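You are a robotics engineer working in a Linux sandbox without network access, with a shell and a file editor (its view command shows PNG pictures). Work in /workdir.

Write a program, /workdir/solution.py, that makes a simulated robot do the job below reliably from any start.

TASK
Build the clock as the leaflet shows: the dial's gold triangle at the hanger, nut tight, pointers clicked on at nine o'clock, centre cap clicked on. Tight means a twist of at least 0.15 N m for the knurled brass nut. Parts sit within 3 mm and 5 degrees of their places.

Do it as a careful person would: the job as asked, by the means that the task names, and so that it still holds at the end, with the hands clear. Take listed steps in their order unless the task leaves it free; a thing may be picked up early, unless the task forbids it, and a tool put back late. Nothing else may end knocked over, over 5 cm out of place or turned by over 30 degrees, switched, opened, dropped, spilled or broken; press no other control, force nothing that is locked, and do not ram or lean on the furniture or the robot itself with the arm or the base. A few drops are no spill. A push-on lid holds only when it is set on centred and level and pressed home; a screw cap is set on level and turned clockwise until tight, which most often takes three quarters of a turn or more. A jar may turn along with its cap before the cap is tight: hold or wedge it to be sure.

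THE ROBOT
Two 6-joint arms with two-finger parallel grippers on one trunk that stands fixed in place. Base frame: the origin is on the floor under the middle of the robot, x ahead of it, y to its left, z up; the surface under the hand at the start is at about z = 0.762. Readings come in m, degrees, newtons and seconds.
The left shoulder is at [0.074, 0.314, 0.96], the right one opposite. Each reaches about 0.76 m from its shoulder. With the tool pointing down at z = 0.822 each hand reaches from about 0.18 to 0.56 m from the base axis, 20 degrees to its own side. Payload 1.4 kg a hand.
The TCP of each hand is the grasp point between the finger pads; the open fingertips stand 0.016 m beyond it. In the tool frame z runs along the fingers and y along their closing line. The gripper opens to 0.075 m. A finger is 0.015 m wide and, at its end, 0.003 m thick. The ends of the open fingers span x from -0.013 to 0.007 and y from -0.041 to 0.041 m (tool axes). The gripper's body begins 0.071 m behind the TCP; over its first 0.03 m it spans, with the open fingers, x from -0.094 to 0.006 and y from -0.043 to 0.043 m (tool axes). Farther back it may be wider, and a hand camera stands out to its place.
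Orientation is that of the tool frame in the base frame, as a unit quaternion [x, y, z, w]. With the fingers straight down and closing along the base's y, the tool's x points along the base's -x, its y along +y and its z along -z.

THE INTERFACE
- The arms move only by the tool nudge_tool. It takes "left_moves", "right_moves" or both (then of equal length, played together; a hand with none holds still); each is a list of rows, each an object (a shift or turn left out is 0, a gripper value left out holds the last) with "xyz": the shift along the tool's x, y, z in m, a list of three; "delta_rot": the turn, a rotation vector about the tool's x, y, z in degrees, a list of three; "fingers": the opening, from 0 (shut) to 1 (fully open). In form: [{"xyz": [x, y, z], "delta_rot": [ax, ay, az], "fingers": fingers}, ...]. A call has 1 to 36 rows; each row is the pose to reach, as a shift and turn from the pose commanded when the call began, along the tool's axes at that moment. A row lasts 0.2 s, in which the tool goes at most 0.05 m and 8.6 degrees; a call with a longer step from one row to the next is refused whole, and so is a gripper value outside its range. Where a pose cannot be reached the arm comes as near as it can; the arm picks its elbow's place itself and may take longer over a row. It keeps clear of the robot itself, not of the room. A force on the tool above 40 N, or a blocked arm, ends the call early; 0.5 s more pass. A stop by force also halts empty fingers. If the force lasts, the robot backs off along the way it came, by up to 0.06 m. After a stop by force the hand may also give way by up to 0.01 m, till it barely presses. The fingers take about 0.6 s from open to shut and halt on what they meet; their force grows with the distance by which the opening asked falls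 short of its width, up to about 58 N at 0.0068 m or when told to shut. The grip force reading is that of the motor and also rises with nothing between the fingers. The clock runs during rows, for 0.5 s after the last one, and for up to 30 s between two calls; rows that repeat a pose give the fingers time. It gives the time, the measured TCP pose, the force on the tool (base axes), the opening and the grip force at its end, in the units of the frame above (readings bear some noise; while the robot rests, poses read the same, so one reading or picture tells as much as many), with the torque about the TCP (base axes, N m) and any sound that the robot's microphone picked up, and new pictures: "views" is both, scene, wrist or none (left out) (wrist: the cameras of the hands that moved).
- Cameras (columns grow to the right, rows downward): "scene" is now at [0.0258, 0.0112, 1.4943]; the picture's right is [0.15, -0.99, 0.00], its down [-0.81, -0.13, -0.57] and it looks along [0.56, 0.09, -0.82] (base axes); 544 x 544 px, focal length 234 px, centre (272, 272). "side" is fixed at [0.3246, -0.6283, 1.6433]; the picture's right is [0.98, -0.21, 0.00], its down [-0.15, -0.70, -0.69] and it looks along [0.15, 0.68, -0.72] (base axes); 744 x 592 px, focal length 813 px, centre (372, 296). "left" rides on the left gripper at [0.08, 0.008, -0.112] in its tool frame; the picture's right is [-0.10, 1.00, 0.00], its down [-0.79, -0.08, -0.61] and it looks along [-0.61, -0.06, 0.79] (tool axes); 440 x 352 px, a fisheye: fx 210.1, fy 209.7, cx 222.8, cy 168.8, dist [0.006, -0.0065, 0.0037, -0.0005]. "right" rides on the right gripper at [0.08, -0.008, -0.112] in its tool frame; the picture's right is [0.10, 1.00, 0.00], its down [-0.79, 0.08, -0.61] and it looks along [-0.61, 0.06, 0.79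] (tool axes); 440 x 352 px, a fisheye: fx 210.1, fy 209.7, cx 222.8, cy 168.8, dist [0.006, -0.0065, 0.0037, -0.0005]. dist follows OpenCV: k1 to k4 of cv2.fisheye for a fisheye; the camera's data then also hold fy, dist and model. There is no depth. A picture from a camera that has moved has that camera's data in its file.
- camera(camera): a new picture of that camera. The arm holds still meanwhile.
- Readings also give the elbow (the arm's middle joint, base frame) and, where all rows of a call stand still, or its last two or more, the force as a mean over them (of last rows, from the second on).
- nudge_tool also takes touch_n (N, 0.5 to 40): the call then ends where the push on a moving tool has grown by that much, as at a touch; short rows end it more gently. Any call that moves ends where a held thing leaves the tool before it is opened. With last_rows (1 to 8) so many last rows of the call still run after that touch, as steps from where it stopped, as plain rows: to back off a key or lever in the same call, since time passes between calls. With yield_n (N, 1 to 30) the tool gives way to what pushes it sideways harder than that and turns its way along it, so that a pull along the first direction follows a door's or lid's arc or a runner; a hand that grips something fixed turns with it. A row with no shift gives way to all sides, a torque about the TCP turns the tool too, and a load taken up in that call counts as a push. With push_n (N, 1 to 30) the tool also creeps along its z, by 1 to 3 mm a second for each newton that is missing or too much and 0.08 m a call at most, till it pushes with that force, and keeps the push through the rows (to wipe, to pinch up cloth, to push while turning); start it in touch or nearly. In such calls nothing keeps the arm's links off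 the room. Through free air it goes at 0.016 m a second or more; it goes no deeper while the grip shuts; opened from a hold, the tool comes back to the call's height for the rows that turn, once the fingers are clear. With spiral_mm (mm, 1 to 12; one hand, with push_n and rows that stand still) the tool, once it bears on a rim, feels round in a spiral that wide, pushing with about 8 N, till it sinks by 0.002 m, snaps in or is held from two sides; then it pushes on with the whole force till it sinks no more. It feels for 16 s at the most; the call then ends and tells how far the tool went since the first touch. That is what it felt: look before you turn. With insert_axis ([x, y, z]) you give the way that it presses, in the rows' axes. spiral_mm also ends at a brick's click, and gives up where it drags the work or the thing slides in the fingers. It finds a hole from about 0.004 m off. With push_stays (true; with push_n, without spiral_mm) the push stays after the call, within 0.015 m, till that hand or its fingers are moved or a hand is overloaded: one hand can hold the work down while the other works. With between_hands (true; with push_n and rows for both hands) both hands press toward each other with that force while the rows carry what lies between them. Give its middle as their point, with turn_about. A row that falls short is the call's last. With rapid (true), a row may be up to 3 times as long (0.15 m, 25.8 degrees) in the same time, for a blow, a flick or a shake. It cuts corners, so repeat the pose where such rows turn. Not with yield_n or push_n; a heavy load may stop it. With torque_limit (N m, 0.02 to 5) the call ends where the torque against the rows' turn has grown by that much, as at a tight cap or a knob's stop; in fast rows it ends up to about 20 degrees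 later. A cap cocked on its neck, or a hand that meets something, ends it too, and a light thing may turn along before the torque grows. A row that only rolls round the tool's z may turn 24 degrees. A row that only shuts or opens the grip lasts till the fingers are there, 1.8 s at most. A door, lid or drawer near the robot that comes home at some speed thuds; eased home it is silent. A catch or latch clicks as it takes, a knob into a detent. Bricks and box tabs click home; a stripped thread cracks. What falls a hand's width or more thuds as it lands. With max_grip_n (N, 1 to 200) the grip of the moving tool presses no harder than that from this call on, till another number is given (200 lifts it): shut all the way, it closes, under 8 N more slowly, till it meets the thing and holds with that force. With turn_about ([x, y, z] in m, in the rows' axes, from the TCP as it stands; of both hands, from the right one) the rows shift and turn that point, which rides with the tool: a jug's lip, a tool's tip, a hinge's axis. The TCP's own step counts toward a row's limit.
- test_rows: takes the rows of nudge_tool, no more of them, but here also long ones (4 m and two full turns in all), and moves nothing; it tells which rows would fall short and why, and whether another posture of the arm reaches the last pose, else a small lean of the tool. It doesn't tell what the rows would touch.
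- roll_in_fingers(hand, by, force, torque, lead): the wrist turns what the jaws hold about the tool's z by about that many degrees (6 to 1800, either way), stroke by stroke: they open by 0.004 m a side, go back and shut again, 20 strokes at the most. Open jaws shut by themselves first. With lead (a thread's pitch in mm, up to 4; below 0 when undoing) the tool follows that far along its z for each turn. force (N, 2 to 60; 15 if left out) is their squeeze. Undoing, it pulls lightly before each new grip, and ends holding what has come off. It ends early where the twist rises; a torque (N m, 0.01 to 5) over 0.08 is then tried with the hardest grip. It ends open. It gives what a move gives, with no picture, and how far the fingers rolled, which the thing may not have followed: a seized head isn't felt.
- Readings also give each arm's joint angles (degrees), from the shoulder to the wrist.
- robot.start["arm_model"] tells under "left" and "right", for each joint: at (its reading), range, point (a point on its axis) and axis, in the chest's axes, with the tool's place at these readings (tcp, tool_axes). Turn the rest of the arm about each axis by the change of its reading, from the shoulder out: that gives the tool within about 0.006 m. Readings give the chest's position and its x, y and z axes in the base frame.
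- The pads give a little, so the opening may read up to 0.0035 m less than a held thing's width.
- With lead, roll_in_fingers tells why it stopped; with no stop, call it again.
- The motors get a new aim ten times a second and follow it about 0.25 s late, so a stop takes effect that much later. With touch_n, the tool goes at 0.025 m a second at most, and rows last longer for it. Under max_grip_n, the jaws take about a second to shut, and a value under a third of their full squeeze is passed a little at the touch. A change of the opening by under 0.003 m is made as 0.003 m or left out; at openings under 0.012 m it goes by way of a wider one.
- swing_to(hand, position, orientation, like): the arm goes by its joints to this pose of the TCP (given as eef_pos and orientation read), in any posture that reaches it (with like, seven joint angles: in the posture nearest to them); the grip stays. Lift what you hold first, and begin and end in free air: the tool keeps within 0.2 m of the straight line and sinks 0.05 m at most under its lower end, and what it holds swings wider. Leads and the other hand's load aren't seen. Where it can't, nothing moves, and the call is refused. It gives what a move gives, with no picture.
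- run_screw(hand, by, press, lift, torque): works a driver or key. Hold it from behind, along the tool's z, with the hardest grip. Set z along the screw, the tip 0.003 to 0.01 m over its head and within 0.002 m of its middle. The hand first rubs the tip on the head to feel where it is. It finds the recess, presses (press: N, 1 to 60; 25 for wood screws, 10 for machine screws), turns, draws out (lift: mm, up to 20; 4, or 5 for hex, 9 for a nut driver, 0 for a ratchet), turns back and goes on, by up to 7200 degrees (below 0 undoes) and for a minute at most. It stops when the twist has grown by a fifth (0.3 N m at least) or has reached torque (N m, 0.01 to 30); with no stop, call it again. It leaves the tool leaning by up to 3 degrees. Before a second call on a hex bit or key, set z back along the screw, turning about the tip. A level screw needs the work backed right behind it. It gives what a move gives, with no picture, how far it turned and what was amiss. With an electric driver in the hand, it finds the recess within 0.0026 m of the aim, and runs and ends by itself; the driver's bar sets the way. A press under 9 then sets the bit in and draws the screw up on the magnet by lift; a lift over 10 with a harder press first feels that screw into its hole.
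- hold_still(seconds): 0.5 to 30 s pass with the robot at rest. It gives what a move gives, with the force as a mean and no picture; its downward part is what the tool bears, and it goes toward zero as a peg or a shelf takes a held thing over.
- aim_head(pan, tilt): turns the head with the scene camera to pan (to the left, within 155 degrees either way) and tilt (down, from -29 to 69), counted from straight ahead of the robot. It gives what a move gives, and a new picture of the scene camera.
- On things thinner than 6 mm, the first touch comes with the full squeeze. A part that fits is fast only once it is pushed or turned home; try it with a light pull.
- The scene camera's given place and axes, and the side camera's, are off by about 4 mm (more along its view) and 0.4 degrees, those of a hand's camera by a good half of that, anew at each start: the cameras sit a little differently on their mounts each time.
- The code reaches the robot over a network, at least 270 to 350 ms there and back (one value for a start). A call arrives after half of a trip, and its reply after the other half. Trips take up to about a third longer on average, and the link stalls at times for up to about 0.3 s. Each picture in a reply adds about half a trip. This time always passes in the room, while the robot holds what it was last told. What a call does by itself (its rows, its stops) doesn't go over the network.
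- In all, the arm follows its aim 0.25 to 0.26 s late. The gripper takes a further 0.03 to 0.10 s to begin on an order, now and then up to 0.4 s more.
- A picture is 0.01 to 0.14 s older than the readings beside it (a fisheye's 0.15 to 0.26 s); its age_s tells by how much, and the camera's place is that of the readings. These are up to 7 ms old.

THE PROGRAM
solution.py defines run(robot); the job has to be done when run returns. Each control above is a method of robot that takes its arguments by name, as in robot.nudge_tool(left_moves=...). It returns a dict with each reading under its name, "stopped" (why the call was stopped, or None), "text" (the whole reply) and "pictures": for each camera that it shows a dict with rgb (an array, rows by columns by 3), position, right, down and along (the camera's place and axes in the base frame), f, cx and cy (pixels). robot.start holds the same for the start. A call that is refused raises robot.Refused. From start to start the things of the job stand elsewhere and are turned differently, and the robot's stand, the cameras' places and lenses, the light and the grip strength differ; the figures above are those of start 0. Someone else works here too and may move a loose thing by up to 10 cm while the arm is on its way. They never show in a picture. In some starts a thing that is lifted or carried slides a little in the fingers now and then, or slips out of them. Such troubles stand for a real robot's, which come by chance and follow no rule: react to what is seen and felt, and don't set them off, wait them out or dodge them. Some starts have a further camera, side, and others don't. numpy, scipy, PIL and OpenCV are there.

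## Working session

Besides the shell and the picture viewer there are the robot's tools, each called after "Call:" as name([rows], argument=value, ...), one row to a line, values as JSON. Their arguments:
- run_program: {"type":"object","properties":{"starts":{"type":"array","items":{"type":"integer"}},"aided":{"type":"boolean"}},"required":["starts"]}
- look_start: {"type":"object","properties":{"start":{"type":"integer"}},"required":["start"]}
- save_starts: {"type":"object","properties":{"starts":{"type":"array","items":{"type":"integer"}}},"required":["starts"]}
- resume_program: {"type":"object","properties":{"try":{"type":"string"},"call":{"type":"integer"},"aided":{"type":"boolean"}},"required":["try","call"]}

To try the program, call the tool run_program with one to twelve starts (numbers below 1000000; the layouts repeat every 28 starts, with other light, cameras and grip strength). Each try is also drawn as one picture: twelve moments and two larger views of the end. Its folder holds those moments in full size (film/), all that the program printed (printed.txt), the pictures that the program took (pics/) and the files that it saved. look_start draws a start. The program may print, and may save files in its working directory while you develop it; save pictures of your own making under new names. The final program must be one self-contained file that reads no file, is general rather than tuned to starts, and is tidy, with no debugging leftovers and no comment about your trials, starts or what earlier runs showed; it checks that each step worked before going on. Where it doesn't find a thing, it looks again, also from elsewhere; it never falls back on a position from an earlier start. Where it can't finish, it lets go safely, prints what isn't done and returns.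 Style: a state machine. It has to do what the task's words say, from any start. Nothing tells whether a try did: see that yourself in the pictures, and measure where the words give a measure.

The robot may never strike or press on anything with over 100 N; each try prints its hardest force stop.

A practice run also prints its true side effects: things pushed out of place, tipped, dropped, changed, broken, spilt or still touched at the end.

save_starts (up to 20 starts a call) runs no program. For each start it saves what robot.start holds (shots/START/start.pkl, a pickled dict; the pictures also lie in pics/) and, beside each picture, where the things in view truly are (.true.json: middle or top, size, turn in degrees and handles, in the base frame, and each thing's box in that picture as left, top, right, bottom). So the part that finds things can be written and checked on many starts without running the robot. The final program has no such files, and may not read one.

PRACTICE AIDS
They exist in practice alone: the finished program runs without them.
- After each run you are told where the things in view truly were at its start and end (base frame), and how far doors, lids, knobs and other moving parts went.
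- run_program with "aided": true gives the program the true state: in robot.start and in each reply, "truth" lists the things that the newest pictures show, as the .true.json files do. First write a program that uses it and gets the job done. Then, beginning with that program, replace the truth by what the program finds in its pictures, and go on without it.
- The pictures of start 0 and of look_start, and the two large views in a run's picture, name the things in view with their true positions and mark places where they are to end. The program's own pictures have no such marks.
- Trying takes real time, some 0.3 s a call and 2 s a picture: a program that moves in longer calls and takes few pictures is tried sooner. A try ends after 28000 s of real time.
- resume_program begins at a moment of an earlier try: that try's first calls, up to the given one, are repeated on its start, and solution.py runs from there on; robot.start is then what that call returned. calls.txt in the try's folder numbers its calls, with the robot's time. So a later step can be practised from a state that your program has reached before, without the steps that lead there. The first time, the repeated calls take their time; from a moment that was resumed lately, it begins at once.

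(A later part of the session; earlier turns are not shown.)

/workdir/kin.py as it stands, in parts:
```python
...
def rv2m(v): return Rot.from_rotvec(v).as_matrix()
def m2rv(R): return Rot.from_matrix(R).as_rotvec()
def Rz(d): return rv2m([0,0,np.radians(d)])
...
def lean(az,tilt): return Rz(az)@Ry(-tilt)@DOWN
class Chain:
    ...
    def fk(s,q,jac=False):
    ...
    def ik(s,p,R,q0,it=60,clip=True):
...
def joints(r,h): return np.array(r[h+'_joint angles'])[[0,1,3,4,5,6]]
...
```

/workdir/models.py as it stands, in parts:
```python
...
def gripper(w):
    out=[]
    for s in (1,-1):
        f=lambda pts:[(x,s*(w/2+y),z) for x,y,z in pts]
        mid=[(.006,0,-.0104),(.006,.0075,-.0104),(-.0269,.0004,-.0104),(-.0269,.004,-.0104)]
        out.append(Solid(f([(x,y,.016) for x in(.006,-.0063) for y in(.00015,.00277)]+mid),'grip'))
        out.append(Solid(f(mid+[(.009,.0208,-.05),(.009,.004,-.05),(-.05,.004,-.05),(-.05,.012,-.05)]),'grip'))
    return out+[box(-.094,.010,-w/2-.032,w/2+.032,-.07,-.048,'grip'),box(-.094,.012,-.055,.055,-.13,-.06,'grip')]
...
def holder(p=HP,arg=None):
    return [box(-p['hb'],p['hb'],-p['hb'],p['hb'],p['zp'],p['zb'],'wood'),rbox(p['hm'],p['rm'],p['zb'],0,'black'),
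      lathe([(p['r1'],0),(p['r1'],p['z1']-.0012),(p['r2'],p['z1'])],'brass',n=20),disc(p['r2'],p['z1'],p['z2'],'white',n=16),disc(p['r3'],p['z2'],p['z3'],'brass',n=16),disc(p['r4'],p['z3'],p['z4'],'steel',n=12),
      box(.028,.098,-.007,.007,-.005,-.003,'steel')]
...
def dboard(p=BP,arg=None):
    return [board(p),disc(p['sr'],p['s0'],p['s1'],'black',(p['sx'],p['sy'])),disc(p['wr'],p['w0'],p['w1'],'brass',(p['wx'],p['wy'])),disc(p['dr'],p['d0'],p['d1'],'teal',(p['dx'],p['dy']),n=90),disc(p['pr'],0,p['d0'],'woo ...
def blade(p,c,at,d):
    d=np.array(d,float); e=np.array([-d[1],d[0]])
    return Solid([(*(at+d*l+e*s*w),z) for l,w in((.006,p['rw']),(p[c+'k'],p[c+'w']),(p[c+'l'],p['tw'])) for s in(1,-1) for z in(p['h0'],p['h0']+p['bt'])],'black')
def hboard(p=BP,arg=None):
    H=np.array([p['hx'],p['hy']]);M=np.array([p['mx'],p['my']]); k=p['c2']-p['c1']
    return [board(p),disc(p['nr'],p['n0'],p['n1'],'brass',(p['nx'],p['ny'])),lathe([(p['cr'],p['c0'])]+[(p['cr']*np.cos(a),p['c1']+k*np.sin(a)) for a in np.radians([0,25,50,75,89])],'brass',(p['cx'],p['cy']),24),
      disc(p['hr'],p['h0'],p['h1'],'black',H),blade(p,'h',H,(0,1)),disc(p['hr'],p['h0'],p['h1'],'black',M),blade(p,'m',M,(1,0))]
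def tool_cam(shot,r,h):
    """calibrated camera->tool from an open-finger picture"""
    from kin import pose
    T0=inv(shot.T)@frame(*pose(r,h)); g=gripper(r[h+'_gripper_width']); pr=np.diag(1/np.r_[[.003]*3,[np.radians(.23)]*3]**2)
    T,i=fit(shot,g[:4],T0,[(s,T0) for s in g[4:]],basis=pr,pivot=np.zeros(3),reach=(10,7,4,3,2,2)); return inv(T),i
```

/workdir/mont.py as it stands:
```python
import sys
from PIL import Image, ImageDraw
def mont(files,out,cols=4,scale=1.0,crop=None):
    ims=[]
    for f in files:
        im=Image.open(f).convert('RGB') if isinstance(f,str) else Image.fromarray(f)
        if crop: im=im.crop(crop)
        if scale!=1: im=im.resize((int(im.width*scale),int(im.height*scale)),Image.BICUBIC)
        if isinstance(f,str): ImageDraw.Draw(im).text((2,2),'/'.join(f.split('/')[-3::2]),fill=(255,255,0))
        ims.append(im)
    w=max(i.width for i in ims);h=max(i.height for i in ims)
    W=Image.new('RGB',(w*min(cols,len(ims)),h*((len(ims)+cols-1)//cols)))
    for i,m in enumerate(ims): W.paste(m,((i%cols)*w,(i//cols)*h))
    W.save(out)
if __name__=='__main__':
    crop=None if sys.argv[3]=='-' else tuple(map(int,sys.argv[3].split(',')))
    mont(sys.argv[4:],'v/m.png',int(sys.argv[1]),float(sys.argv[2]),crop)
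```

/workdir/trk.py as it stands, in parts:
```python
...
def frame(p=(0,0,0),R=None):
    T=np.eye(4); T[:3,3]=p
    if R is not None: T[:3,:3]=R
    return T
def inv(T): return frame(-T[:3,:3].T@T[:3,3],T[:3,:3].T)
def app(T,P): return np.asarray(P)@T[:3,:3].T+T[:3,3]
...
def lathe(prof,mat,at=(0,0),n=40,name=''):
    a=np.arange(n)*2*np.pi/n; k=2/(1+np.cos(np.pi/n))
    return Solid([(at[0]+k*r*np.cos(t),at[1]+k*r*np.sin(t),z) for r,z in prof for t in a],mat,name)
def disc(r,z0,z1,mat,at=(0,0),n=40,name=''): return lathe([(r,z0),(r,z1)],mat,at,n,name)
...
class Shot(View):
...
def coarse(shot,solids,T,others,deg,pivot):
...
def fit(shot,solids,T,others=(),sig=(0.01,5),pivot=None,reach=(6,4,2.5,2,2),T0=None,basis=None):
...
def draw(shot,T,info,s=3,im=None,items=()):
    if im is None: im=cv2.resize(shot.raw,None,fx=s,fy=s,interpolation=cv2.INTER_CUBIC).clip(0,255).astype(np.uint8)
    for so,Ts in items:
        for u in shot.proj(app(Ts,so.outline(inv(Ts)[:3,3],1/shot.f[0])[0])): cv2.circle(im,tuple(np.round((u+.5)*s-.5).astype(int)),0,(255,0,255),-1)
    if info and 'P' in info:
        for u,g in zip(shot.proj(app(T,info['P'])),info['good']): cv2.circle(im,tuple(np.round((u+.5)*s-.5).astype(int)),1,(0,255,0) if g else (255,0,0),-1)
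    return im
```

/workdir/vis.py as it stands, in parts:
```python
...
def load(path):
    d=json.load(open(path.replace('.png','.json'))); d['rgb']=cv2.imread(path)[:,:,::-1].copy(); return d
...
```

```bash
cd /workdir; cat > core.py <<'EOF'
import numpy as np, pickle, cv2
from kin import *
from models import *
np.set_printoptions(precision=1,suppress=True,linewidth=190)
UP=np.array([0,0,1.])
CORNER=np.array([.006,0,.016])
def twist(A,B): return np.r_[A[:3,3]-B[:3,3],m2rv(A[:3,:3]@B[:3,:3].T)]
def shifted(T,x): return frame(T[:3,3]+x[:3],rv2m(x[3:])@T[:3,:3] if len(x)>3 else T[:3,:3])
def yaw(T): return np.degrees(np.arctan2(T[1,0],T[0,0]))
def mm(x): return np.r_[x[:3]*1e3,np.degrees(x[3:])]
class Fail(Exception): pass
class Thing:
    def __init__(s,name,solids,T,index): s.name,s.solids,s.T,s.index=name,solids,T,index
class Arm:
    def __init__(s,w,side,start,index):
        s.w,s.side,s.index=w,side,index; s.chain=Chain(start,side); s.sign=1 if side=='left' else -1
        s.offset=np.zeros(6); s.bias=np.zeros(6); s.read(start); s.command=s.q.copy(); s.aim=frame(*s.chain.fk(s.q))
        s.band=np.array([.45,1.5,.9,1.4,.95,.85]); s.centre=np.zeros(6); s.cam=inv(s.reading)@Shot(start['pictures'][side]).T
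    def read(s,r):
        p,R=pose(r,s.side); q=joints(r,s.side); p1,_,J,_=s.chain.fk(q,True); J=J[:3]*np.pi/180
        s.q=q+J.T@np.linalg.solve(J@J.T+np.eye(3)*(.0001/.03)**2,p-p1); s.reading=frame(p,R)
        s.width=r[s.side+'_gripper_width']; s.force=np.array(r[s.side+'_force']); s.torque=np.array(r[s.side+'_ft_torque']); s.grip=r[s.side+'_grip_force']
    def model(s,q): return frame(*s.chain.fk(q+s.offset))
    @property
    def pose(s): return shifted(s.model(s.q),s.bias)
    def jac(s,q=None): return s.chain.fk((s.q if q is None else q)+s.offset,True)[2]
    def solve(s,T,q0=None):
        G=shifted(T,-s.bias); q,e=s.chain.ik(G[:3,3],G[:3,:3],(s.q if q0 is None else q0)+s.offset,clip=False); q=q-s.offset
        if e>1e-4 or (q<s.chain.rng[:,0]).any() or (q>s.chain.rng[:,1]).any(): raise Fail(f'{s.side} cannot reach {T[:3,3]*1e3} {q}')
        return q
    def radial(s,p): return np.degrees(np.arctan2(p[1]-.3*s.sign,p[0]-.06))
    def swing(s,T,fingers=None):
        q=s.solve(T,np.array([-s.radial(T[:3,3]),40,90,30,90,0.])); p,R=s.chain.fk(q)
        s.w.call('swing_to',hand=s.side,position=p.tolist(),orientation=Rot.from_matrix(R).as_quat().tolist(),like=np.insert(q,2,0).tolist())
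        s.command=q; s.aim=frame(p,R); s.play([q]*3,fingers)
    def play(s,qs,fingers=None,**k):
        poses=[]; last=s.aim
        for q in qs:
            T=frame(*s.chain.fk(q)); d=twist(T,last); n=int(max(np.linalg.norm(d[:3])/.045,np.degrees(np.linalg.norm(d[3:]))/8))+1
            poses+=[shifted(last,d*(i+1)/n) for i in range(n)]; last=T
        for i in range(0,len(poses),36):
            rows=[inv(s.aim)@T for T in poses[i:i+36]]
            rows=[dict(xyz=T[:3,3].tolist(),delta_rot=np.degrees(m2rv(T[:3,:3])).tolist(),**({} if fingers is None else dict(fingers=float(np.clip(fingers/.075,0,1))))) for T in rows]
            r=s.w.call('nudge_tool',**{s.side+'_moves':rows},**k); s.aim=poses[min(i+36,len(poses))-1]
        s.command=np.array(qs[-1]); return r
    def follow(s,path,fingers=None,extra=0,learn=True,**k):
        q=s.q; qs=[]
        for T in path: q=s.solve(T,q); qs.append(q)
        return s.track(qs,fingers,extra,learn,**k)
    def track(s,qs,fingers=None,extra=0,learn=True,**k):
        lag=np.clip(s.command-s.q-s.centre,-s.band,s.band); cs=[]; q0=s.q; last=s.q
        for i,q in enumerate(qs):
            lag=np.clip(lag+(q-last)*s.band/.06,-s.band,s.band)
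            if i==0: cs.append(q0+s.centre+lag+extra)
            cs.append(q+s.centre+lag+extra); last=q
        r=s.play(cs+[cs[-1]],fingers,**k)
        if learn and not r['stopped']:
            way=np.sign(lag); sure=(np.abs(lag)>=s.band-1e-9)&((s.q-q0)*way>.25); miss=np.clip(qs[-1]-s.q,-1,1)
            stuck=(np.abs(lag)>=s.band-1e-9)&~sure&(miss*way>.15)
            s.centre+=np.where(sure|stuck,.3*miss,0); s.band+=np.where(sure|stuck,.3*miss*way,0)
            s.w.dbg('   miss',np.round(miss,2),'band',np.round(s.band,2),'c',np.round(s.centre,2))
        return r
    def line(s,T,step=.015,turn=5,start=None):
        A=s.pose if start is None else start; d=twist(T,A); n=int(max(np.linalg.norm(d[:3])/step,np.degrees(np.linalg.norm(d[3:]))/turn))+1
        return [shifted(A,d*(i+1)/n) for i in range(n)]
    def move(s,T,fingers=None,step=.015,**k): return s.follow(s.line(T,step),fingers,**k)
    def relax(s,fingers=None,n=2,**k): return s.play([s.q+s.centre]*n,fingers,**k)
    def look(s): return Shot(s.w.call('camera',camera=s.side)['pictures'][s.side])
    def fingers(s): return [(g,inv(s.cam)) for g in gripper(round(s.width,4))]
class World:
    def __init__(s,robot):
        s.robot=robot; s.calls=0; s.reply=robot.start; s.arms=[]; s.things={}; s.verbose=False; s.nimg=0
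        s.left,s.right=s.arms=[Arm(s,h,robot.start,6*i) for i,h in enumerate(('left','right'))]
        s.cov=np.diag(np.r_[[np.radians(2.5)]*12,[.006,.006,.001,.04]*3]**2)
    def __getstate__(s): return {k:v for k,v in s.__dict__.items() if k!='robot'}
    def dbg(s,*a):
        if s.verbose: print(*a)
    def call(s,name,**k):
        r=getattr(s.robot,name)(**k); s.calls+=1
        if name!='camera':
            s.reply=r
            for a in s.arms: a.read(r)
            if r.get('stopped'): print('STOP',s.calls,r['stopped'])
            for key in r:
                if key not in s.robot.start and key not in('stopped','pictures','truth') and 'allow' not in key: print('   +',s.calls,key,r[key])
        return r
    def add(s,name,solids,T): s.things[name]=Thing(name,solids,T,12+4*len(s.things)); return s.things[name]
    def around(s,arm,skip):
        C=inv(arm.pose@arm.cam); return [(g,C@t.T) for t in s.things.values() if t is not skip for g in t.solids if g.size>.03]
    def sight(s,arm,thing,shot=None,search=0,others=(),solids=None,sig=(.004,2)):
        shot=shot or arm.look(); T=inv(arm.pose@arm.cam)@thing.T; oth=arm.fingers()+list(others)+s.around(arm,thing); tcp=inv(arm.cam)[:3,3]; solids=solids or thing.solids
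        if search: T=coarse(shot,solids,T,oth,search,tcp); sig=(.02,8)
        T,info=fit(shot,solids,T,oth,sig=sig,pivot=tcp); rel=arm.cam@T
        s.keep(draw(shot,T,info,2),thing.name)
        if info['share']<.5: raise Fail(f'{thing.name} not seen {info["share"]}')
        before=twist(thing.T@inv(rel),arm.pose); s.update(arm,thing,rel)
        print(f'  sight {s.calls} {arm.side[0]} {thing.name} {info["share"]:.2f} {info["rms"]:.2f} n{info["n"]} jump',mm(before),'bias',mm(arm.bias),'off',arm.offset)
        return shot
    def update(s,arm,thing,rel):
        E=thing.T@inv(rel); y=twist(E,arm.model(arm.q)); H=np.zeros((6,len(s.cov))); H[:,arm.index:arm.index+6]=arm.jac(); i=thing.index
        H[:3,i:i+3]=-np.eye(3); H[:,i+3]=-np.r_[np.cross(UP,E[:3,3]-thing.T[:3,3]),UP]
        s.cov+=np.diag(np.r_[[np.radians(.03)]*12,[.0001,.0001,0,.001]*3]**2)
        S=H@s.cov@H.T+np.diag(np.r_[[.0015]*3,[np.radians(.4)]*3]**2); K=s.cov@H.T@np.linalg.inv(S); x=K@y; s.cov=s.cov-K@H@s.cov
        for a in s.arms: a.offset=a.offset+np.degrees(x[a.index:a.index+6])
        for t in s.things.values(): t.T=shifted(t.T,np.r_[x[t.index:t.index+3],0,0,x[t.index+3]])
        arm.bias=twist(thing.T@inv(rel),arm.model(arm.q))
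    def keep(s,im,tag): s.nimg+=1; cv2.imwrite(f'd{s.calls:03d}_{tag}.jpg',im[:,:,::-1])
    def save(s,tag): pickle.dump(s,open(f'w_{tag}.pkl','wb')); print('SAVED',tag,'call',s.calls,'clock',s.reply['clock'])
def restore(robot,run,tag):
    import glob; w=pickle.load(open(glob.glob(f'/workdir/runs/{run}*/w_{tag}.pkl')[0],'rb')); w.robot=robot; return w
def held(p,az,tilt,out,depth):
    """tool pose whose lowest finger corner lies depth under p and out nearer the robot"""
    R=lean(az,tilt); return frame(np.asarray(p)-Rz(az)@[out,0,0]-depth*UP-R@CORNER,R)
def truth(r,*names):
    for t in r.get('truth',[]):
        if any(n in t['name'] for n in names): print('   T',t['name'],np.array(t['centre'])*1e3,'yaw',t.get('yaw'),'tilt',t.get('tilt'),{k:v for k,v in t.items() if k not in('name','centre','yaw','tilt','size','box')})
def from_truth(w):
    T={t['name']:t for t in w.robot.start['truth']}
    w.add('holder',holder(),frame([.53,T['gold bottle lid']['centre'][1]+.661,.8195]))
    for name,so,n,off in(('dboard',dboard(),'black rubber spacer',(.05,-.09,0)),('hboard',hboard(),'knurled brass nut',(.05,.075,0))):
        R=Rz(T[n]['yaw']+90); c=np.array(T[n]['centre'])-R@off; c[2]=.748; w.add(name,so,frame(c,R))
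def calibrate(w,a):
    a.swing(frame([.30,a.sign*.17,.90],lean(-a.sign*25,-15))); a.move(frame([.27,a.sign*.17,.83],lean(-a.sign*25,-25)))
    sh=a.look(); a.cam,i=tool_cam(sh,w.reply,a.side); print('cal',a.side,'%.2f %.2f'%(i['share'],i['rms']),a.cam[:3,3]*1e3)
EOF
cat > solution.py <<'EOF'
import sys; sys.path.insert(0,'/workdir')
from core import *
def run(robot):
    w=World(robot); w.verbose=True; from_truth(w); L,R=w.arms
    for a in (L,R):
        calibrate(w,a); a.move(frame([.33,a.sign*.27,.93],lean(0,20)))
    D=w.things['dboard']; H=w.things['holder']
    sp=app(D.T,[.05,-.09,.009])
    L.move(held(sp+.1*UP,L.radial(sp),25,0,0)); w.sight(L,D,search=8)
    S=H.T[:3,3]
    L.move(held(S+.09*UP,L.radial(S),25,0,0)); w.sight(L,H,search=8)
    L.move(held(S+.06*UP,L.radial(S),25,0,0)); w.sight(L,H)
    w.save('seen')
    # stiffness: press on the holder's rim
    P=app(H.T,[-.035,0,-.007])
    L.move(held(P+.07*UP,L.radial(S),25,0,0),fingers=0); L.move(held(P+.015*UP,L.radial(S),25,0,0)); w.sight(L,H)
    P=app(H.T,[-.035,0,-.007])
    L.move(held(P+.004*UP,L.radial(S),25,0,0)); w.sight(L,H)
    for k in range(5):
        L.move(shifted(L.pose,-.0015*UP),learn=False); print('down',(app(inv(H.T)@L.pose,CORNER)-[0,0,-.0071])*1e3,L.force)
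    w.sight(L,H); print('corner',(app(inv(H.T)@L.pose,CORNER)-[0,0,-.0071])*1e3)
    K=np.array([80,80,80,10,10,10.]); q0=L.q.copy(); J=L.jac(); J[:3]+=np.cross(J[3:].T,L.pose[:3,:3]@CORNER).T
    np.set_printoptions(precision=2)
    for F in (0,3,6,9,12,15,20,25,20,10,0):
        c=q0+L.centre+np.degrees(J.T@np.r_[0,0,-F,0,0,0]/K); L.play([(c+L.command)/2,c,c,c,c])
        print(F,'dq',L.q-q0,'c-q',c-L.q,'F',L.force,'T',L.torque,'tau',L.jac().T@np.r_[L.force,L.torque])
        if F==25: print(w.reply['text']); w.sight(L,H); print('corner',(app(inv(H.T)@L.pose,CORNER)-[0,0,-.0071])*1e3)
    L.move(shifted(L.pose,.06*UP))
EOF
```

```text
(no output)
```

Call:
run_program(starts=[3], aided=true)

```text
start 3: the program crashed; ended at 62 s after 36 calls; force stops 0; side effects: ck movement is still touched; picture: runs/009_start3/film.png
truly, at the start (base frame, m): black rubber spacer middle [0.559, 0.249, 0.759], turned -98.0 degrees; poured clock dial middle [0.537, 0.383, 0.797], turned -28.0 degrees; brass washer middle [0.465, 0.262, 0.758], turned -98.0 degrees; knurled brass nut middle [0.588, -0.121, 0.761], turned -87.0 degrees; short hour pointer middle [0.595, -0.244, 0.76], turned -87.0 degrees; long minute pointer middle [0.506, -0.231, 0.76], turned -87.0 degrees; brass centre cap middle [0.494, -0.127, 0.762], turned -87.0 degrees; gold bottle lid middle [0.293, -0.601, 0.778], turned to 0.0 degrees (shut 0.0, open 150.0); gold bottle cap middle [0.293, -0.611, 0.778], turned 2.0 degrees; berry bottle lid middle [0.193, -0.605, 0.778], turned to 0.0 degrees (shut 0.0, open 150.0); berry bottle cap middle [0.194, -0.615, 0.778], turned 6.0 degrees; copper jar cap middle [0.14, -0.614, 0.787], turned 2.0 degrees; gold paint bottle middle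 [0.295, -0.655, 0.778], turned 2.0 degrees; berry paint bottle middle [0.199, -0.658, 0.778], turned 6.0 degrees; violet bottle lid middle [0.089, -0.605, 0.778], turned to 0.0 degrees (shut 0.0, open 150.0); violet bottle cap middle [0.09, -0.615, 0.778], turned 4.0 degrees
truly, at the end (base frame, m): black rubber spacer middle [0.559, 0.249, 0.759], turned -98.0 degrees; poured clock dial middle [0.537, 0.383, 0.797], turned -28.0 degrees; brass washer middle [0.465, 0.262, 0.758], turned -98.0 degrees; knurled brass nut middle [0.588, -0.121, 0.761], turned -87.0 degrees; short hour pointer middle [0.595, -0.244, 0.76], turned -87.0 degrees; long minute pointer middle [0.506, -0.231, 0.76], turned -87.0 degrees; brass centre cap middle [0.494, -0.127, 0.762], turned -87.0 degrees; clock movement middle [0.565, 0.06, 0.831], turned -90.0 degrees; movement holder middle [0.53, 0.06, 0.775], turned -90.0 degrees; hands board middle [0.543, -0.199, 0.751], turned -87.0 degrees; dial board middle [0.522, 0.345, 0.771], turned -98.0 degrees; clock leaflet middle [0.809, 0.025, 0.873], turned -102.0 degrees; clean stir stick middle [0.577, -0.493, 0.839], turned -69.0 degrees; clean stir stick middle [0.604, -0.461, 0.839], turned 171.0 degrees; gold bottle lid middle [0.293, -0.601, 0.778], turned to 0.0 degrees (shut 0.0, open 150.0); stick pot middle [0.6, -0.485, 0.804], turned 0.0 degrees
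truly, parts that move: gold bottle lid turns from 0 (shut) to 150 (open) degrees: 0 at the start, 0 to 0 on the way, 0 at the end; berry bottle lid turns from 0 (shut) to 150 (open) degrees: 0 at the start, 0 to 0 on the way, 0 at the end; violet bottle lid turns from 0 (shut) to 150 (open) degrees: 0 at the start, 0 to 0 on the way, 0 at the end
 c-q [ 0.19  4.1   2.28  4.22 -0.13  0.23] F [-1.8  0.7 10.9] T [-0.02 -0.12 -0.01] tau [ 0.13 -5.14 -2.78 -0.32  0.01 -0.02]
   + 33 left_mean force [0.17, 0.38, 13.55]
   + 33 right_mean force [0.89, 0.16, 0.27]
15 dq [-0.18  0.14 -0.    0.58  0.19 -0.1 ] c-q [ 0.16  5.12  2.89  5.19 -0.24  0.23] F [-0.6  0.1 13.5] T [-0.03 -0.13  0.  ] tau [ 0.1  -6.57 -3.98 -0.8   0.02 -0.01]
   + 34 left_mean force [-1.12, 0.97, 18.69]
   + 34 right_mean force [0.98, 0.62, 0.18]
20 dq [-0.16  0.18 -0.    0.91  0.29 -0.2 ] c-q [ 0.15  6.82  3.98  6.69 -0.37  0.33] F [-1.2  2.3 18.8] T [-0.01 -0.22  0.03] tau [-0.76 -8.97 -5.1  -0.78  0.38 -0.08]
   + 35 left_mean force [-0.68, 0.52, 23.06]
   + 35 right_mean force [1.11, -0.02, 0.24]
25 dq [-0.11  0.23  0.4   0.99  0.4  -0.2 ] c-q [ 0.09  8.51  4.66  8.44 -0.53  0.34] F [-1.2  1.2 23.8] T [-0.07 -0.31  0.  ] tau [ -0.24 -11.49  -6.79  -1.25   0.22  -0.06]
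clock: 60.9
left_eef_pos: [0.4903, 0.0715, 0.8209]
left_orientation: [0.223, 0.959, -0.065, 0.16]
left_force: [-1.2, 1.2, 23.8]
left_mean force: [-0.68, 0.52, 23.06]
left_ft_torque: [-0.07, -0.31, 0.0]
left_gripper_width: 0.0
left_grip_force: 38.7
left_joint angles: [26.9, 45.8, 0.0, 77.0, 37.5, 87.1, 1.2]
left_elbow: [0.2469, 0.2049, 1.1439]
right_eef_pos: [0.3299, -0.2718, 0.9298]
right_orientation: [-0.003, 0.984, 0.0, 0.176]
right_force: [0.8, 0.8, 1.1]
right_mean force: [1.11, -0.02, 0.24]
right_ft_torque: [-0.05, 0.05, -0.05]
right_gripper_width: 0.075
right_grip_force: 0.0
right_joint angles: [6.4, -8.1, 0.0, 123.5, 44.4, 92.1, 5.6]
right_elbow: [0.0431, -0.3021, 1.221]
left joints allow a turn about the tool's z of: [120.0, -120.0]
chest position: [-0.0004, -0.0002, 0.96]
chest axes: [[1.0, 0.0, 0.0004], [0.0, 1.0, 0.0], [-0.0004, 0.0, 1.0]]
head pan, tilt: [12.9, 54.5]
Traceback (most recent call last):
  File "solution.py", line 27, in run
    if F==25: print(w.reply['text']); w.sight(L,H); print('corner',(app(inv(H.T)@L.pose,CORNER)-[0,0,-.0071])*1e3)
                                      ~~~~~~~^^^^^
  File "/workdir/core.py", line 95, in sight
    if info['share']<.5: raise Fail(f'{thing.name} not seen {info["share"]}')
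                         ^^^^^^^^^^^^^^^^^^^^^^^^^^^^^^^^^^^^^^^^^^^^^^^^^^^^
core.Fail: holder not seen 0.4322916666666667
```

```bash
cd /workdir; grep -v "mean force" runs/009_start3/printed.txt | head -60 | cut -c1-220; python3 mont.py 2 0.8 - runs/009_start3/d0*holder.jpg
```

```text
   miss [-0.1 -0.3 -0.1  0.3  0.2  0.1] band [0.4 1.4 0.9 1.3 0.9 0.9] c [-0.  -0.1 -0.   0.1  0.1  0. ]
cal left 1.00 0.18 [  78.5    8.7 -107.2]
   miss [ 0.2  0.7  0.2  0.  -0.   0.1] band [0.4 1.2 0.9 1.3 0.9 0.9] c [0.1 0.1 0.  0.1 0.1 0. ]
   miss [-0.1 -0.6  0.1 -0.1 -0.2  0. ] band [0.4 1.3 0.9 1.4 1.  0.9] c [-0.  -0.2  0.  -0.  -0.1  0. ]
cal right 1.00 0.15 [  79.7   -4.8 -108.7]
   miss [ 0.1 -0.   0.3  0.1 -0.   0.6] band [0.4 1.3 1.  1.4 1.  0.9] c [ 0.  -0.2  0.1  0.  -0.1  0. ]
   miss [-0.2  0.1 -0.4 -0.3 -0.1 -0. ] band [0.4 1.2 1.  1.3 0.9 0.9] c [-0.   0.1 -0.1  0.1  0.   0. ]
  sight 12 l dboard 0.84 0.29 n176 jump [-2.6 -4.9  8.   3.8 -4.4 -0.4] bias [-0.3  0.2 -1.2  0.3 -0.2 -0.1] off [ 1.7 -1.6  1.6 -3.7  4.6  0.2]
   miss [-0.1  1.  -1.   1.   0.1  0.2] band [0.4 1.6 1.3 1.6 0.9 0.8] c [-0.   0.5 -0.4  0.4  0.1  0.1]
  sight 14 l holder 0.95 0.29 n223 jump [-9.   1.5  1.4 -0.6 -0.  -0.4] bias [-0.4  0.1 -0.1 -0.2 -0.2 -0. ] off [ 1.8 -2.2  2.7 -4.3  4.4  0. ]
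   miss [ 0.  -0.2 -0.5  0.1 -0.  -0.1] band [0.4 1.5 1.2 1.6 0.9 0.8] c [-0.   0.4 -0.6  0.4  0.1  0.1]
  sight 16 l holder 0.94 0.28 n263 jump [-0.  -2.3 -0.1 -0.1 -0.  -0.5] bias [-0.2 -1.1 -0.1 -0.2 -0.1 -0.2] off [ 1.9 -2.2  2.7 -4.4  4.3  0.1]
SAVED seen call 16 clock 30.9
   miss [ 0.1 -0.9  0.3  0.3 -0.   0.2] band [0.5 1.8 1.3 1.5 0.9 0.8] c [-0.   0.1 -0.5  0.5  0.1  0.1]
   miss [ 0.  -0.3 -0.1 -0.3 -0.1  0. ] band [0.5 1.7 1.3 1.6 0.9 0.8] c [-0.   0.  -0.5  0.4  0.1  0.1]
  sight 19 l holder 0.87 0.31 n209 jump [ 2.4 -0.8  0.5 -0.1  0.1  0.3] bias [ 1.1 -0.9  0.2 -0.2 -0.   0. ] off [ 1.8 -1.7  1.7 -4.   4.2 -0. ]
   miss [ 0.   0.1  0.4 -0.3  0.1 -0.1] band [0.5 1.7 1.4 1.7 0.9 0.8] c [-0.   0.  -0.4  0.3  0.1  0.1]
  sight 21 l holder 0.86 0.33 n188 jump [-0.3  0.5 -0.5  0.2  0.4  0.1] bias [ 0.5 -0.2 -0.2 -0.1  0.3  0.1] off [ 1.8 -1.6  1.5 -3.9  4.2 -0. ]
down [-33.6  -0.3   4.8] [1.6 0.  2.8]
down [-33.5  -0.5   4.5] [0.6 1.1 4.1]
down [-33.4  -0.8   4.6] [-0.8  0.6  5.3]
down [-33.2  -0.8   4.6] [-1.1  1.2  6. ]
down [-33.2  -0.9   4.5] [-1.3 -0.1  5.7]
  sight 27 l holder 0.86 0.33 n199 jump [ 0.1 -0.1  0.7 -0.   0.   0.1] bias [ 0.5 -0.3  0.3 -0.1  0.2  0.1] off [ 1.8 -1.5  1.4 -3.8  4.1  0. ]
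corner [-33.   -1.    5.2]
0 dq [-0.19 -0.09 -0.04  0.06 -0.1   0.  ] c-q [ 0.17  0.12 -0.33  0.23  0.16  0.12] F [-0.6 -0.1  2. ] T [ 0.   -0.05  0.03] tau [ 0.16 -0.96 -0.5  -0.06 -0.03  0.03]
3 dq [-0.17 -0.09  0.    0.09 -0.01  0.  ] c-q [0.15 1.15 0.28 1.29 0.05 0.12] F [ 1.1 -0.9  2.5] T [-0.01 -0.02  0.  ] tau [ 0.13 -1.41 -1.22 -0.51 -0.04  0.01]
6 dq [-0.09 -0.01  0.02  0.22  0.1   0.  ] c-q [ 0.07  2.12  0.91  2.26 -0.08  0.12] F [ 0.1 -0.2  4.1] T [-0.01 -0.05  0.  ] tau [ 0.06 -2.06 -1.34 -0.34 -0.   -0.  ]
9 dq [-0.09  0.03  0.01  0.3   0.1  -0.1 ] c-q [ 0.07  3.13  1.57  3.28 -0.1   0.23] F [ 0.7 -1.4  7.9] T [-0.01 -0.06  0.01] tau [ 0.44 -4.05 -2.84 -0.84 -0.11  0.04]
12 dq [-0.2   0.11 -0.04  0.46  0.1  -0.1 ] c-q [ 0.19  4.1   2.28  4.22 -0.13  0.23] F [-1.8  0.7 10.9] T [-0.02 -0.12 -0.01] tau [ 0.13 -5.14 -2.78 -0.32  0.01 -0.02]
15 dq [-0.18  0.14 -0.    0.58  0.19 -0.1 ] c-q [ 0.16  5.12  2.89  5.19 -0.24  0.23] F [-0.6  0.1 13.5] T [-0.03 -0.13  0.  ] tau [ 0.1  -6.57 -3.98 -0.8   0.02 -0.01]
20 dq [-0.16  0.18 -0.    0.91  0.29 -0.2 ] c-q [ 0.15  6.82  3.98  6.69 -0.37  0.33] F [-1.2  2.3 18.8] T [-0.01 -0.22  0.03] tau [-0.76 -8.97 -5.1  -0.78  0.38 -0.08]
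25 dq [-0.11  0.23  0.4   0.99  0.4  -0.2 ] c-q [ 0.09  8.51  4.66  8.44 -0.53  0.34] F [-1.2  1.2 23.8] T [-0.07 -0.31  0.  ] tau [ -0.24 -11.49  -6.79  -1.25   0.22  -0.06]
clock: 60.9
left_eef_pos: [0.4903, 0.0715, 0.8209]
left_orientation: [0.223, 0.959, -0.065, 0.16]
left_force: [-1.2, 1.2, 23.8]
left_ft_torque: [-0.07, -0.31, 0.0]
left_gripper_width: 0.0
left_grip_force: 38.7
left_joint angles: [26.9, 45.8, 0.0, 77.0, 37.5, 87.1, 1.2]
left_elbow: [0.2469, 0.2049, 1.1439]
right_eef_pos: [0.3299, -0.2718, 0.9298]
right_orientation: [-0.003, 0.984, 0.0, 0.176]
right_force: [0.8, 0.8, 1.1]
right_ft_torque: [-0.05, 0.05, -0.05]
right_gripper_width: 0.075
right_grip_force: 0.0
right_joint angles: [6.4, -8.1, 0.0, 123.5, 44.4, 92.1, 5.6]
right_elbow: [0.0431, -0.3021, 1.221]
left joints allow a turn about the tool's z of: [120.0, -120.0]
chest position: [-0.0004, -0.0002, 0.96]
chest axes: [[1.0, 0.0, 0.0004], [0.0, 1.0, 0.0], [-0.0004, 0.0, 1.0]]
head pan, tilt: [12.9, 54.5]
Traceback (most recent call last):
  File "solution.py", line 27, in run
```

View /workdir/v/m.png

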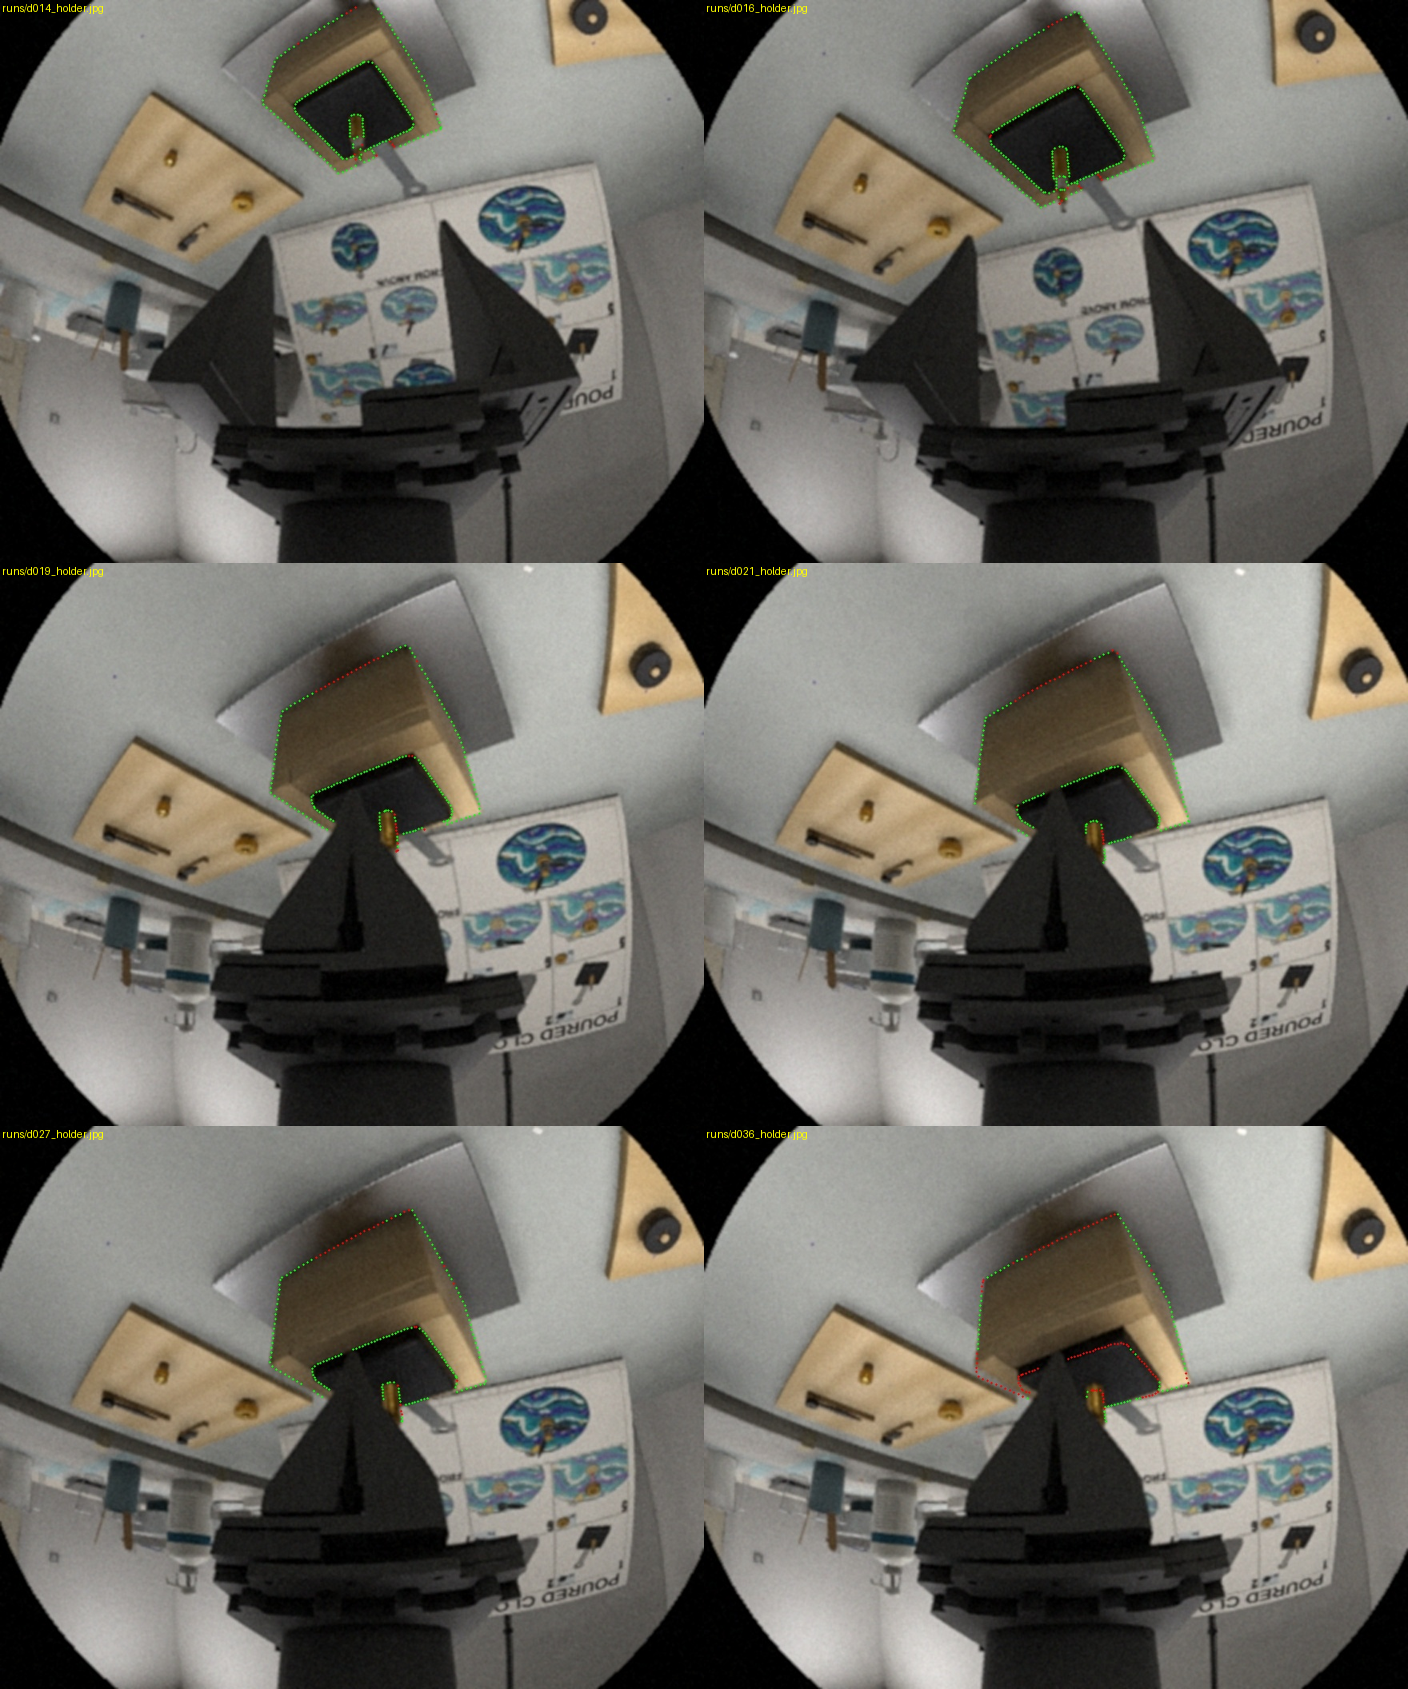

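```bash
cd /workdir
python3 - <<'EOF'
s=open('/workdir/core.py').read()
s=s.replace("and 'allow' not in key","and 'allow' not in key and 'mean' not in key")
s=s.replace("s.keep(draw(shot,T,info,2),thing.name)","s.keep(draw(shot,T,info,2,items=others),thing.name)")
s+='''
STIFF=np.array([80,80,80,10,10,10.])
def lean_on(a,F,point,torque=(0,0,0)):
    J=a.jac(); return np.degrees(J.T@np.r_[F,np.cross(a.pose[:3,:3]@point,F)+torque]/STIFF)
class Part:
    def __init__(s,name,board,at,r,h,solids,depth,out=.0015,turn=0): s.name,s.board,s.home,s.r,s.h,s.solids,s.depth,s.out=name,board,frame([*at,.009],Rz(turn)),r,h,solids,depth,out
def pointer(c):
    p={**BP,'h0':0}; return [disc(p['hr'],0,.0064,'black'),blade(p,c,np.zeros(2),(1,0))]
PARTS=dict(spacer=Part('spacer','dboard',(.05,-.09),.016,.004,[disc(.0158,0,.0038,'black')],.0025),
 washer=Part('washer','dboard',(-.045,-.09),.011,.002,[disc(.0109,0,.002,'brass')],.003),
 nut=Part('nut','hboard',(.05,.075),.0125,.008,[disc(.0122,0,.0075,'brass')],0),
 hour=Part('hour','hboard',(.05,-.0662),.008,.007,pointer('h'),-.0025,turn=90),
 minute=Part('minute','hboard',(-.0662,-.03),.008,.007,pointer('m'),-.001),
 cap=Part('cap','hboard',(-.0453,.075),.0065,.010,[lathe([(.0063,0)]+[(.0063*np.cos(a),.0066+.0034*np.sin(a)) for a in np.radians([0,25,50,75,89])],'brass',n=24)],0))
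def inhand(w,a,part,shot,sig=(.001,3)):
    T0=inv(a.cam)@a.load; T,i=fit(shot,part.solids,T0,a.fingers(),sig=sig,reach=(4,3,2,2))
    w.keep(draw(shot,T,i,3)[300:800,400:950],'hand'); new=a.cam@T
    print('  inhand',part.name,'%.2f %.2f n%d'%(i['share'],i['rms'],i['n']),mm(twist(inv(a.load)@new,np.eye(4))),'sd',np.sqrt(np.diag(i['cov']))[:3]*1e3 if 'cov' in i else '')
    return new,i
def pick(w,a,part,az,tilt,grip=20):
    B=w.things[part.board]; goal=lambda dz:held((B.T@part.home)[:3,3]+dz*UP,az,tilt,part.out,part.depth); op=2*part.r+.016
    a.move(goal(.05),fingers=op,step=.025); w.sight(a,B,search=3)
    a.move(goal(.018)); w.sight(a,B)
    for k in range(4):
        a.move(goal(0),step=.006); w.sight(a,B); e=Rz(-az)@(app(a.pose,CORNER)-app(goal(0),CORNER)); print('pick err',e*1e3)
        if (np.abs(e)<[.0012,.002,.0008]).all(): break
    a.relax(0,n=7,max_grip_n=grip); print('closed',a.width,a.grip,a.force)
    sh=w.sight(a,B); a.load=inv(a.pose)@B.T@part.home; print('load',app(inv(a.load),CORNER)*1e3); inhand(w,a,part,sh)
    a.move(shifted(a.pose,.03*UP),step=.005); print('lifted',a.width,a.grip,a.force)
    a.load,i=inhand(w,a,part,a.look()); truth(w.reply,part.name)
'''
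open('/workdir/core.py','w').write(s)
EOF
cat > solution.py <<'EOF'
import sys; sys.path.insert(0,'/workdir')
from core import *
def run(robot):
    w=restore(robot,'009','seen'); L,R=w.arms; w.verbose=False
    D=w.things['dboard']; H=w.things['holder']; S=H.T[:3,3]; P=PARTS['spacer']
    R.move(held(S+.08*UP-Rz(R.radial(S))@[.06,0,0],R.radial(S),40,0,0),step=.03); w.sight(R,H,search=8)
    az=L.radial((D.T@P.home)[:3,3]); tilt=24
    pick(w,L,P,az,tilt); w.save('spacer')
    az=L.radial(S)
    goal=lambda z:frame(app(H.T,[0,0,z]),Rz(az)@Rz(-yaw(frame(R=L.pose[:3,:3]@DOWN)))@(L.pose@L.load)[:3,:3])
    def goal(z):
        R=lean(az,tilt); return frame(app(H.T,[0,0,z])-R@L.load[:3,3],R)
    def see():
        sh=w.sight(L,H,others=[(s,inv(L.cam)@L.load) for s in P.solids]); inhand(w,L,P,sh); print('at',(inv(H.T)@L.pose@L.load)[:3,3]*1e3,L.force)
    L.move(shifted(L.pose,.09*UP),step=.025); L.move(goal(.07),step=.025); see()
    for z in (.05,.045,.036,.026,.016,.008,.003):
        L.move(goal(z),step=.005); see(); R.look()
    L.relax(.045,n=4,views='both'); truth(w.reply,'spacer','movement')
    L.move(shifted(L.pose,.06*UP),views='both'); truth(w.reply,'spacer','movement')
    w.save('spacer_on')
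EOF
```

```text
(no output)
```

Call:
resume_program(try="009_start3", call=16, aided=true)

```text
start 3: the program crashed; ended at 77 s after 37 calls; force stops 0; side effects: none; picture: runs/010_start3/film.png
truly, at the start (base frame, m): black rubber spacer middle [0.559, 0.249, 0.759], turned -98.0 degrees; poured clock dial middle [0.537, 0.383, 0.797], turned -28.0 degrees; brass washer middle [0.465, 0.262, 0.758], turned -98.0 degrees; knurled brass nut middle [0.588, -0.121, 0.761], turned -87.0 degrees; short hour pointer middle [0.595, -0.244, 0.76], turned -87.0 degrees; long minute pointer middle [0.506, -0.231, 0.76], turned -87.0 degrees; brass centre cap middle [0.494, -0.127, 0.762], turned -87.0 degrees; gold bottle lid middle [0.293, -0.601, 0.778], turned to 0.0 degrees (shut 0.0, open 150.0); gold bottle cap middle [0.293, -0.611, 0.778], turned 2.0 degrees; berry bottle lid middle [0.193, -0.605, 0.778], turned to 0.0 degrees (shut 0.0, open 150.0); berry bottle cap middle [0.194, -0.615, 0.778], turned 6.0 degrees; copper jar cap middle [0.14, -0.614, 0.787], turned 2.0 degrees; gold paint bottle middle [0.295, -0.655, 0.778], turned 2.0 degrees; berry paint bottle middle [0.199, -0.658, 0.778], turned 6.0 degrees; violet bottle lid middle [0.089, -0.605, 0.778], turned to 0.0 degrees (shut 0.0, open 150.0); violet bottle cap middle [0.09, -0.615, 0.778], turned 4.0 degrees
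truly, at the end (base frame, m): black rubber spacer middle [0.56, 0.048, 0.82], turned -101.0 degrees; poured clock dial middle [0.537, 0.383, 0.797], turned -28.0 degrees; brass washer middle [0.464, 0.262, 0.758], turned -98.0 degrees; knurled brass nut middle [0.588, -0.121, 0.761], turned -87.0 degrees; short hour pointer middle [0.595, -0.244, 0.76], turned -87.0 degrees; long minute pointer middle [0.506, -0.231, 0.76], turned -87.0 degrees; brass centre cap middle [0.494, -0.127, 0.762], turned -87.0 degrees; clock movement middle [0.565, 0.06, 0.831], turned -90.0 degrees; movement holder middle [0.53, 0.06, 0.775], turned -90.0 degrees; clock leaflet middle [0.809, 0.025, 0.873], turned -102.0 degrees; hands board middle [0.543, -0.199, 0.751], turned -87.0 degrees; dial board middle [0.521, 0.344, 0.771], turned -98.0 degrees
truly, parts that move: gold bottle lid turns from 0 (shut) to 150 (open) degrees: 0 at the start, 0 to 0 on the way, 0 at the end; berry bottle lid turns from 0 (shut) to 150 (open) degrees: 0 at the start, 0 to 0 on the way, 0 at the end; violet bottle lid turns from 0 (shut) to 150 (open) degrees: 0 at the start, 0 to 0 on the way, 0 at the end
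es)
  sight 45 l holder 0.89 0.30 n287 jump [ 0.1 -0.2  0.1  0.1  0.1  0.1] bias [ 0.3 -0.3 -0.   0.2 -0.1  0.2] off [ 2.4 -2.2  3.1 -5.   4.1 -0.5]
  inhand spacer 1.00 0.16 n44 [ 0.5 -0.1 -0.2 -0.5 -0.2 -0.5] sd [0.1 0.1 0.9]
at [ 9.7 -4.1 47.6] [2.  1.5 2.3]
   + 47 left hand out of reach, approached as far as the arm can row 1 (row 1: the arm would meet the other arm; short by 0.009 m and 1.0 degrees)
  sight 48 l holder 0.91 0.29 n285 jump [-0.7  0.4 -0.3  0.  -0.1 -0.2] bias [-0.4  0.1 -0.3  0.2 -0.2 -0.1] off [ 2.4 -2.3  3.1 -5.   4.1 -0.6]
  inhand spacer 1.00 0.16 n45 [ 0.5 -0.1 -0.2 -0.6 -0.2 -0.2] sd [0.1 0.1 0.9]
at [ 9.9 -4.2 47.2] [-2.5  4.2  0.3]
   + 50 left hand out of reach, approached as far as the arm can row 1 (row 1: the arm would meet the other arm; short by 0.032 m and 2.0 degrees)
  sight 51 l holder 0.91 0.28 n285 jump [ 0.   0.1  0.1 -0.1 -0.   0.2] bias [-0.3  0.2 -0.2  0.1 -0.2  0.1] off [ 2.4 -2.3  3.1 -5.   4.1 -0.6]
  inhand spacer 1.00 0.21 n44 [ 0.5 -0.1 -0.3 -0.6 -0.2 -0.3] sd [0.1 0.1 0.9]
at [10.1 -4.1 47.5] [-2.6  4.1 -0.5]
   T black rubber spacer [560.  48. 820.] yaw -101.0 tilt 171 {'foot_top_z': [0.815, 0.824]}
   T clock movement [565.  60. 831.] yaw -90.0 tilt 0 {'foot_top_z': [0.802, 0.86]}
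   T movement holder [530.  60. 775.] yaw -90.0 tilt 0 {'foot_top_z': [0.74, 0.811]}
Traceback (most recent call last):
  File "solution.py", line 19, in run
    L.move(shifted(L.pose,.06*UP),views='both'); truth(w.reply,'spacer','movement')
    ~~~~~~^^^^^^^^^^^^^^^^^^^^^^^^^^^^^^^^^^^^^
  File "/workdir/core.py", line 66, in move
    def move(s,T,fingers=None,step=.015,**k): return s.follow(s.line(T,step),fingers,**k)
                                                     ~~~~~~~~^^^^^^^^^^^^^^^^^^^^^^^^^^^^
  File "/workdir/core.py", line 48, in follow
    for T in path: q=s.solve(T,q); qs.append(q)
                     ~~~~~~~^^^^^
  File "/workdir/core.py", line 29, in solve
    if e>1e-4 or (q<s.chain.rng[:,0]).any() or (q>s.chain.rng[:,1]).any(): raise Fail(f'{s.side} cannot reach {T[:3,3]*1e3} {q}')
                                                                           ^^^^^^^^^^^^^^^^^^^^^^^^^^^^^^^^^^^^^^^^^^^^^^^^^^^^^^
core.Fail: left cannot reach [561.2  51.9 974.4] [24.5 65.5  7.8 80.5 88.   0.6]
```

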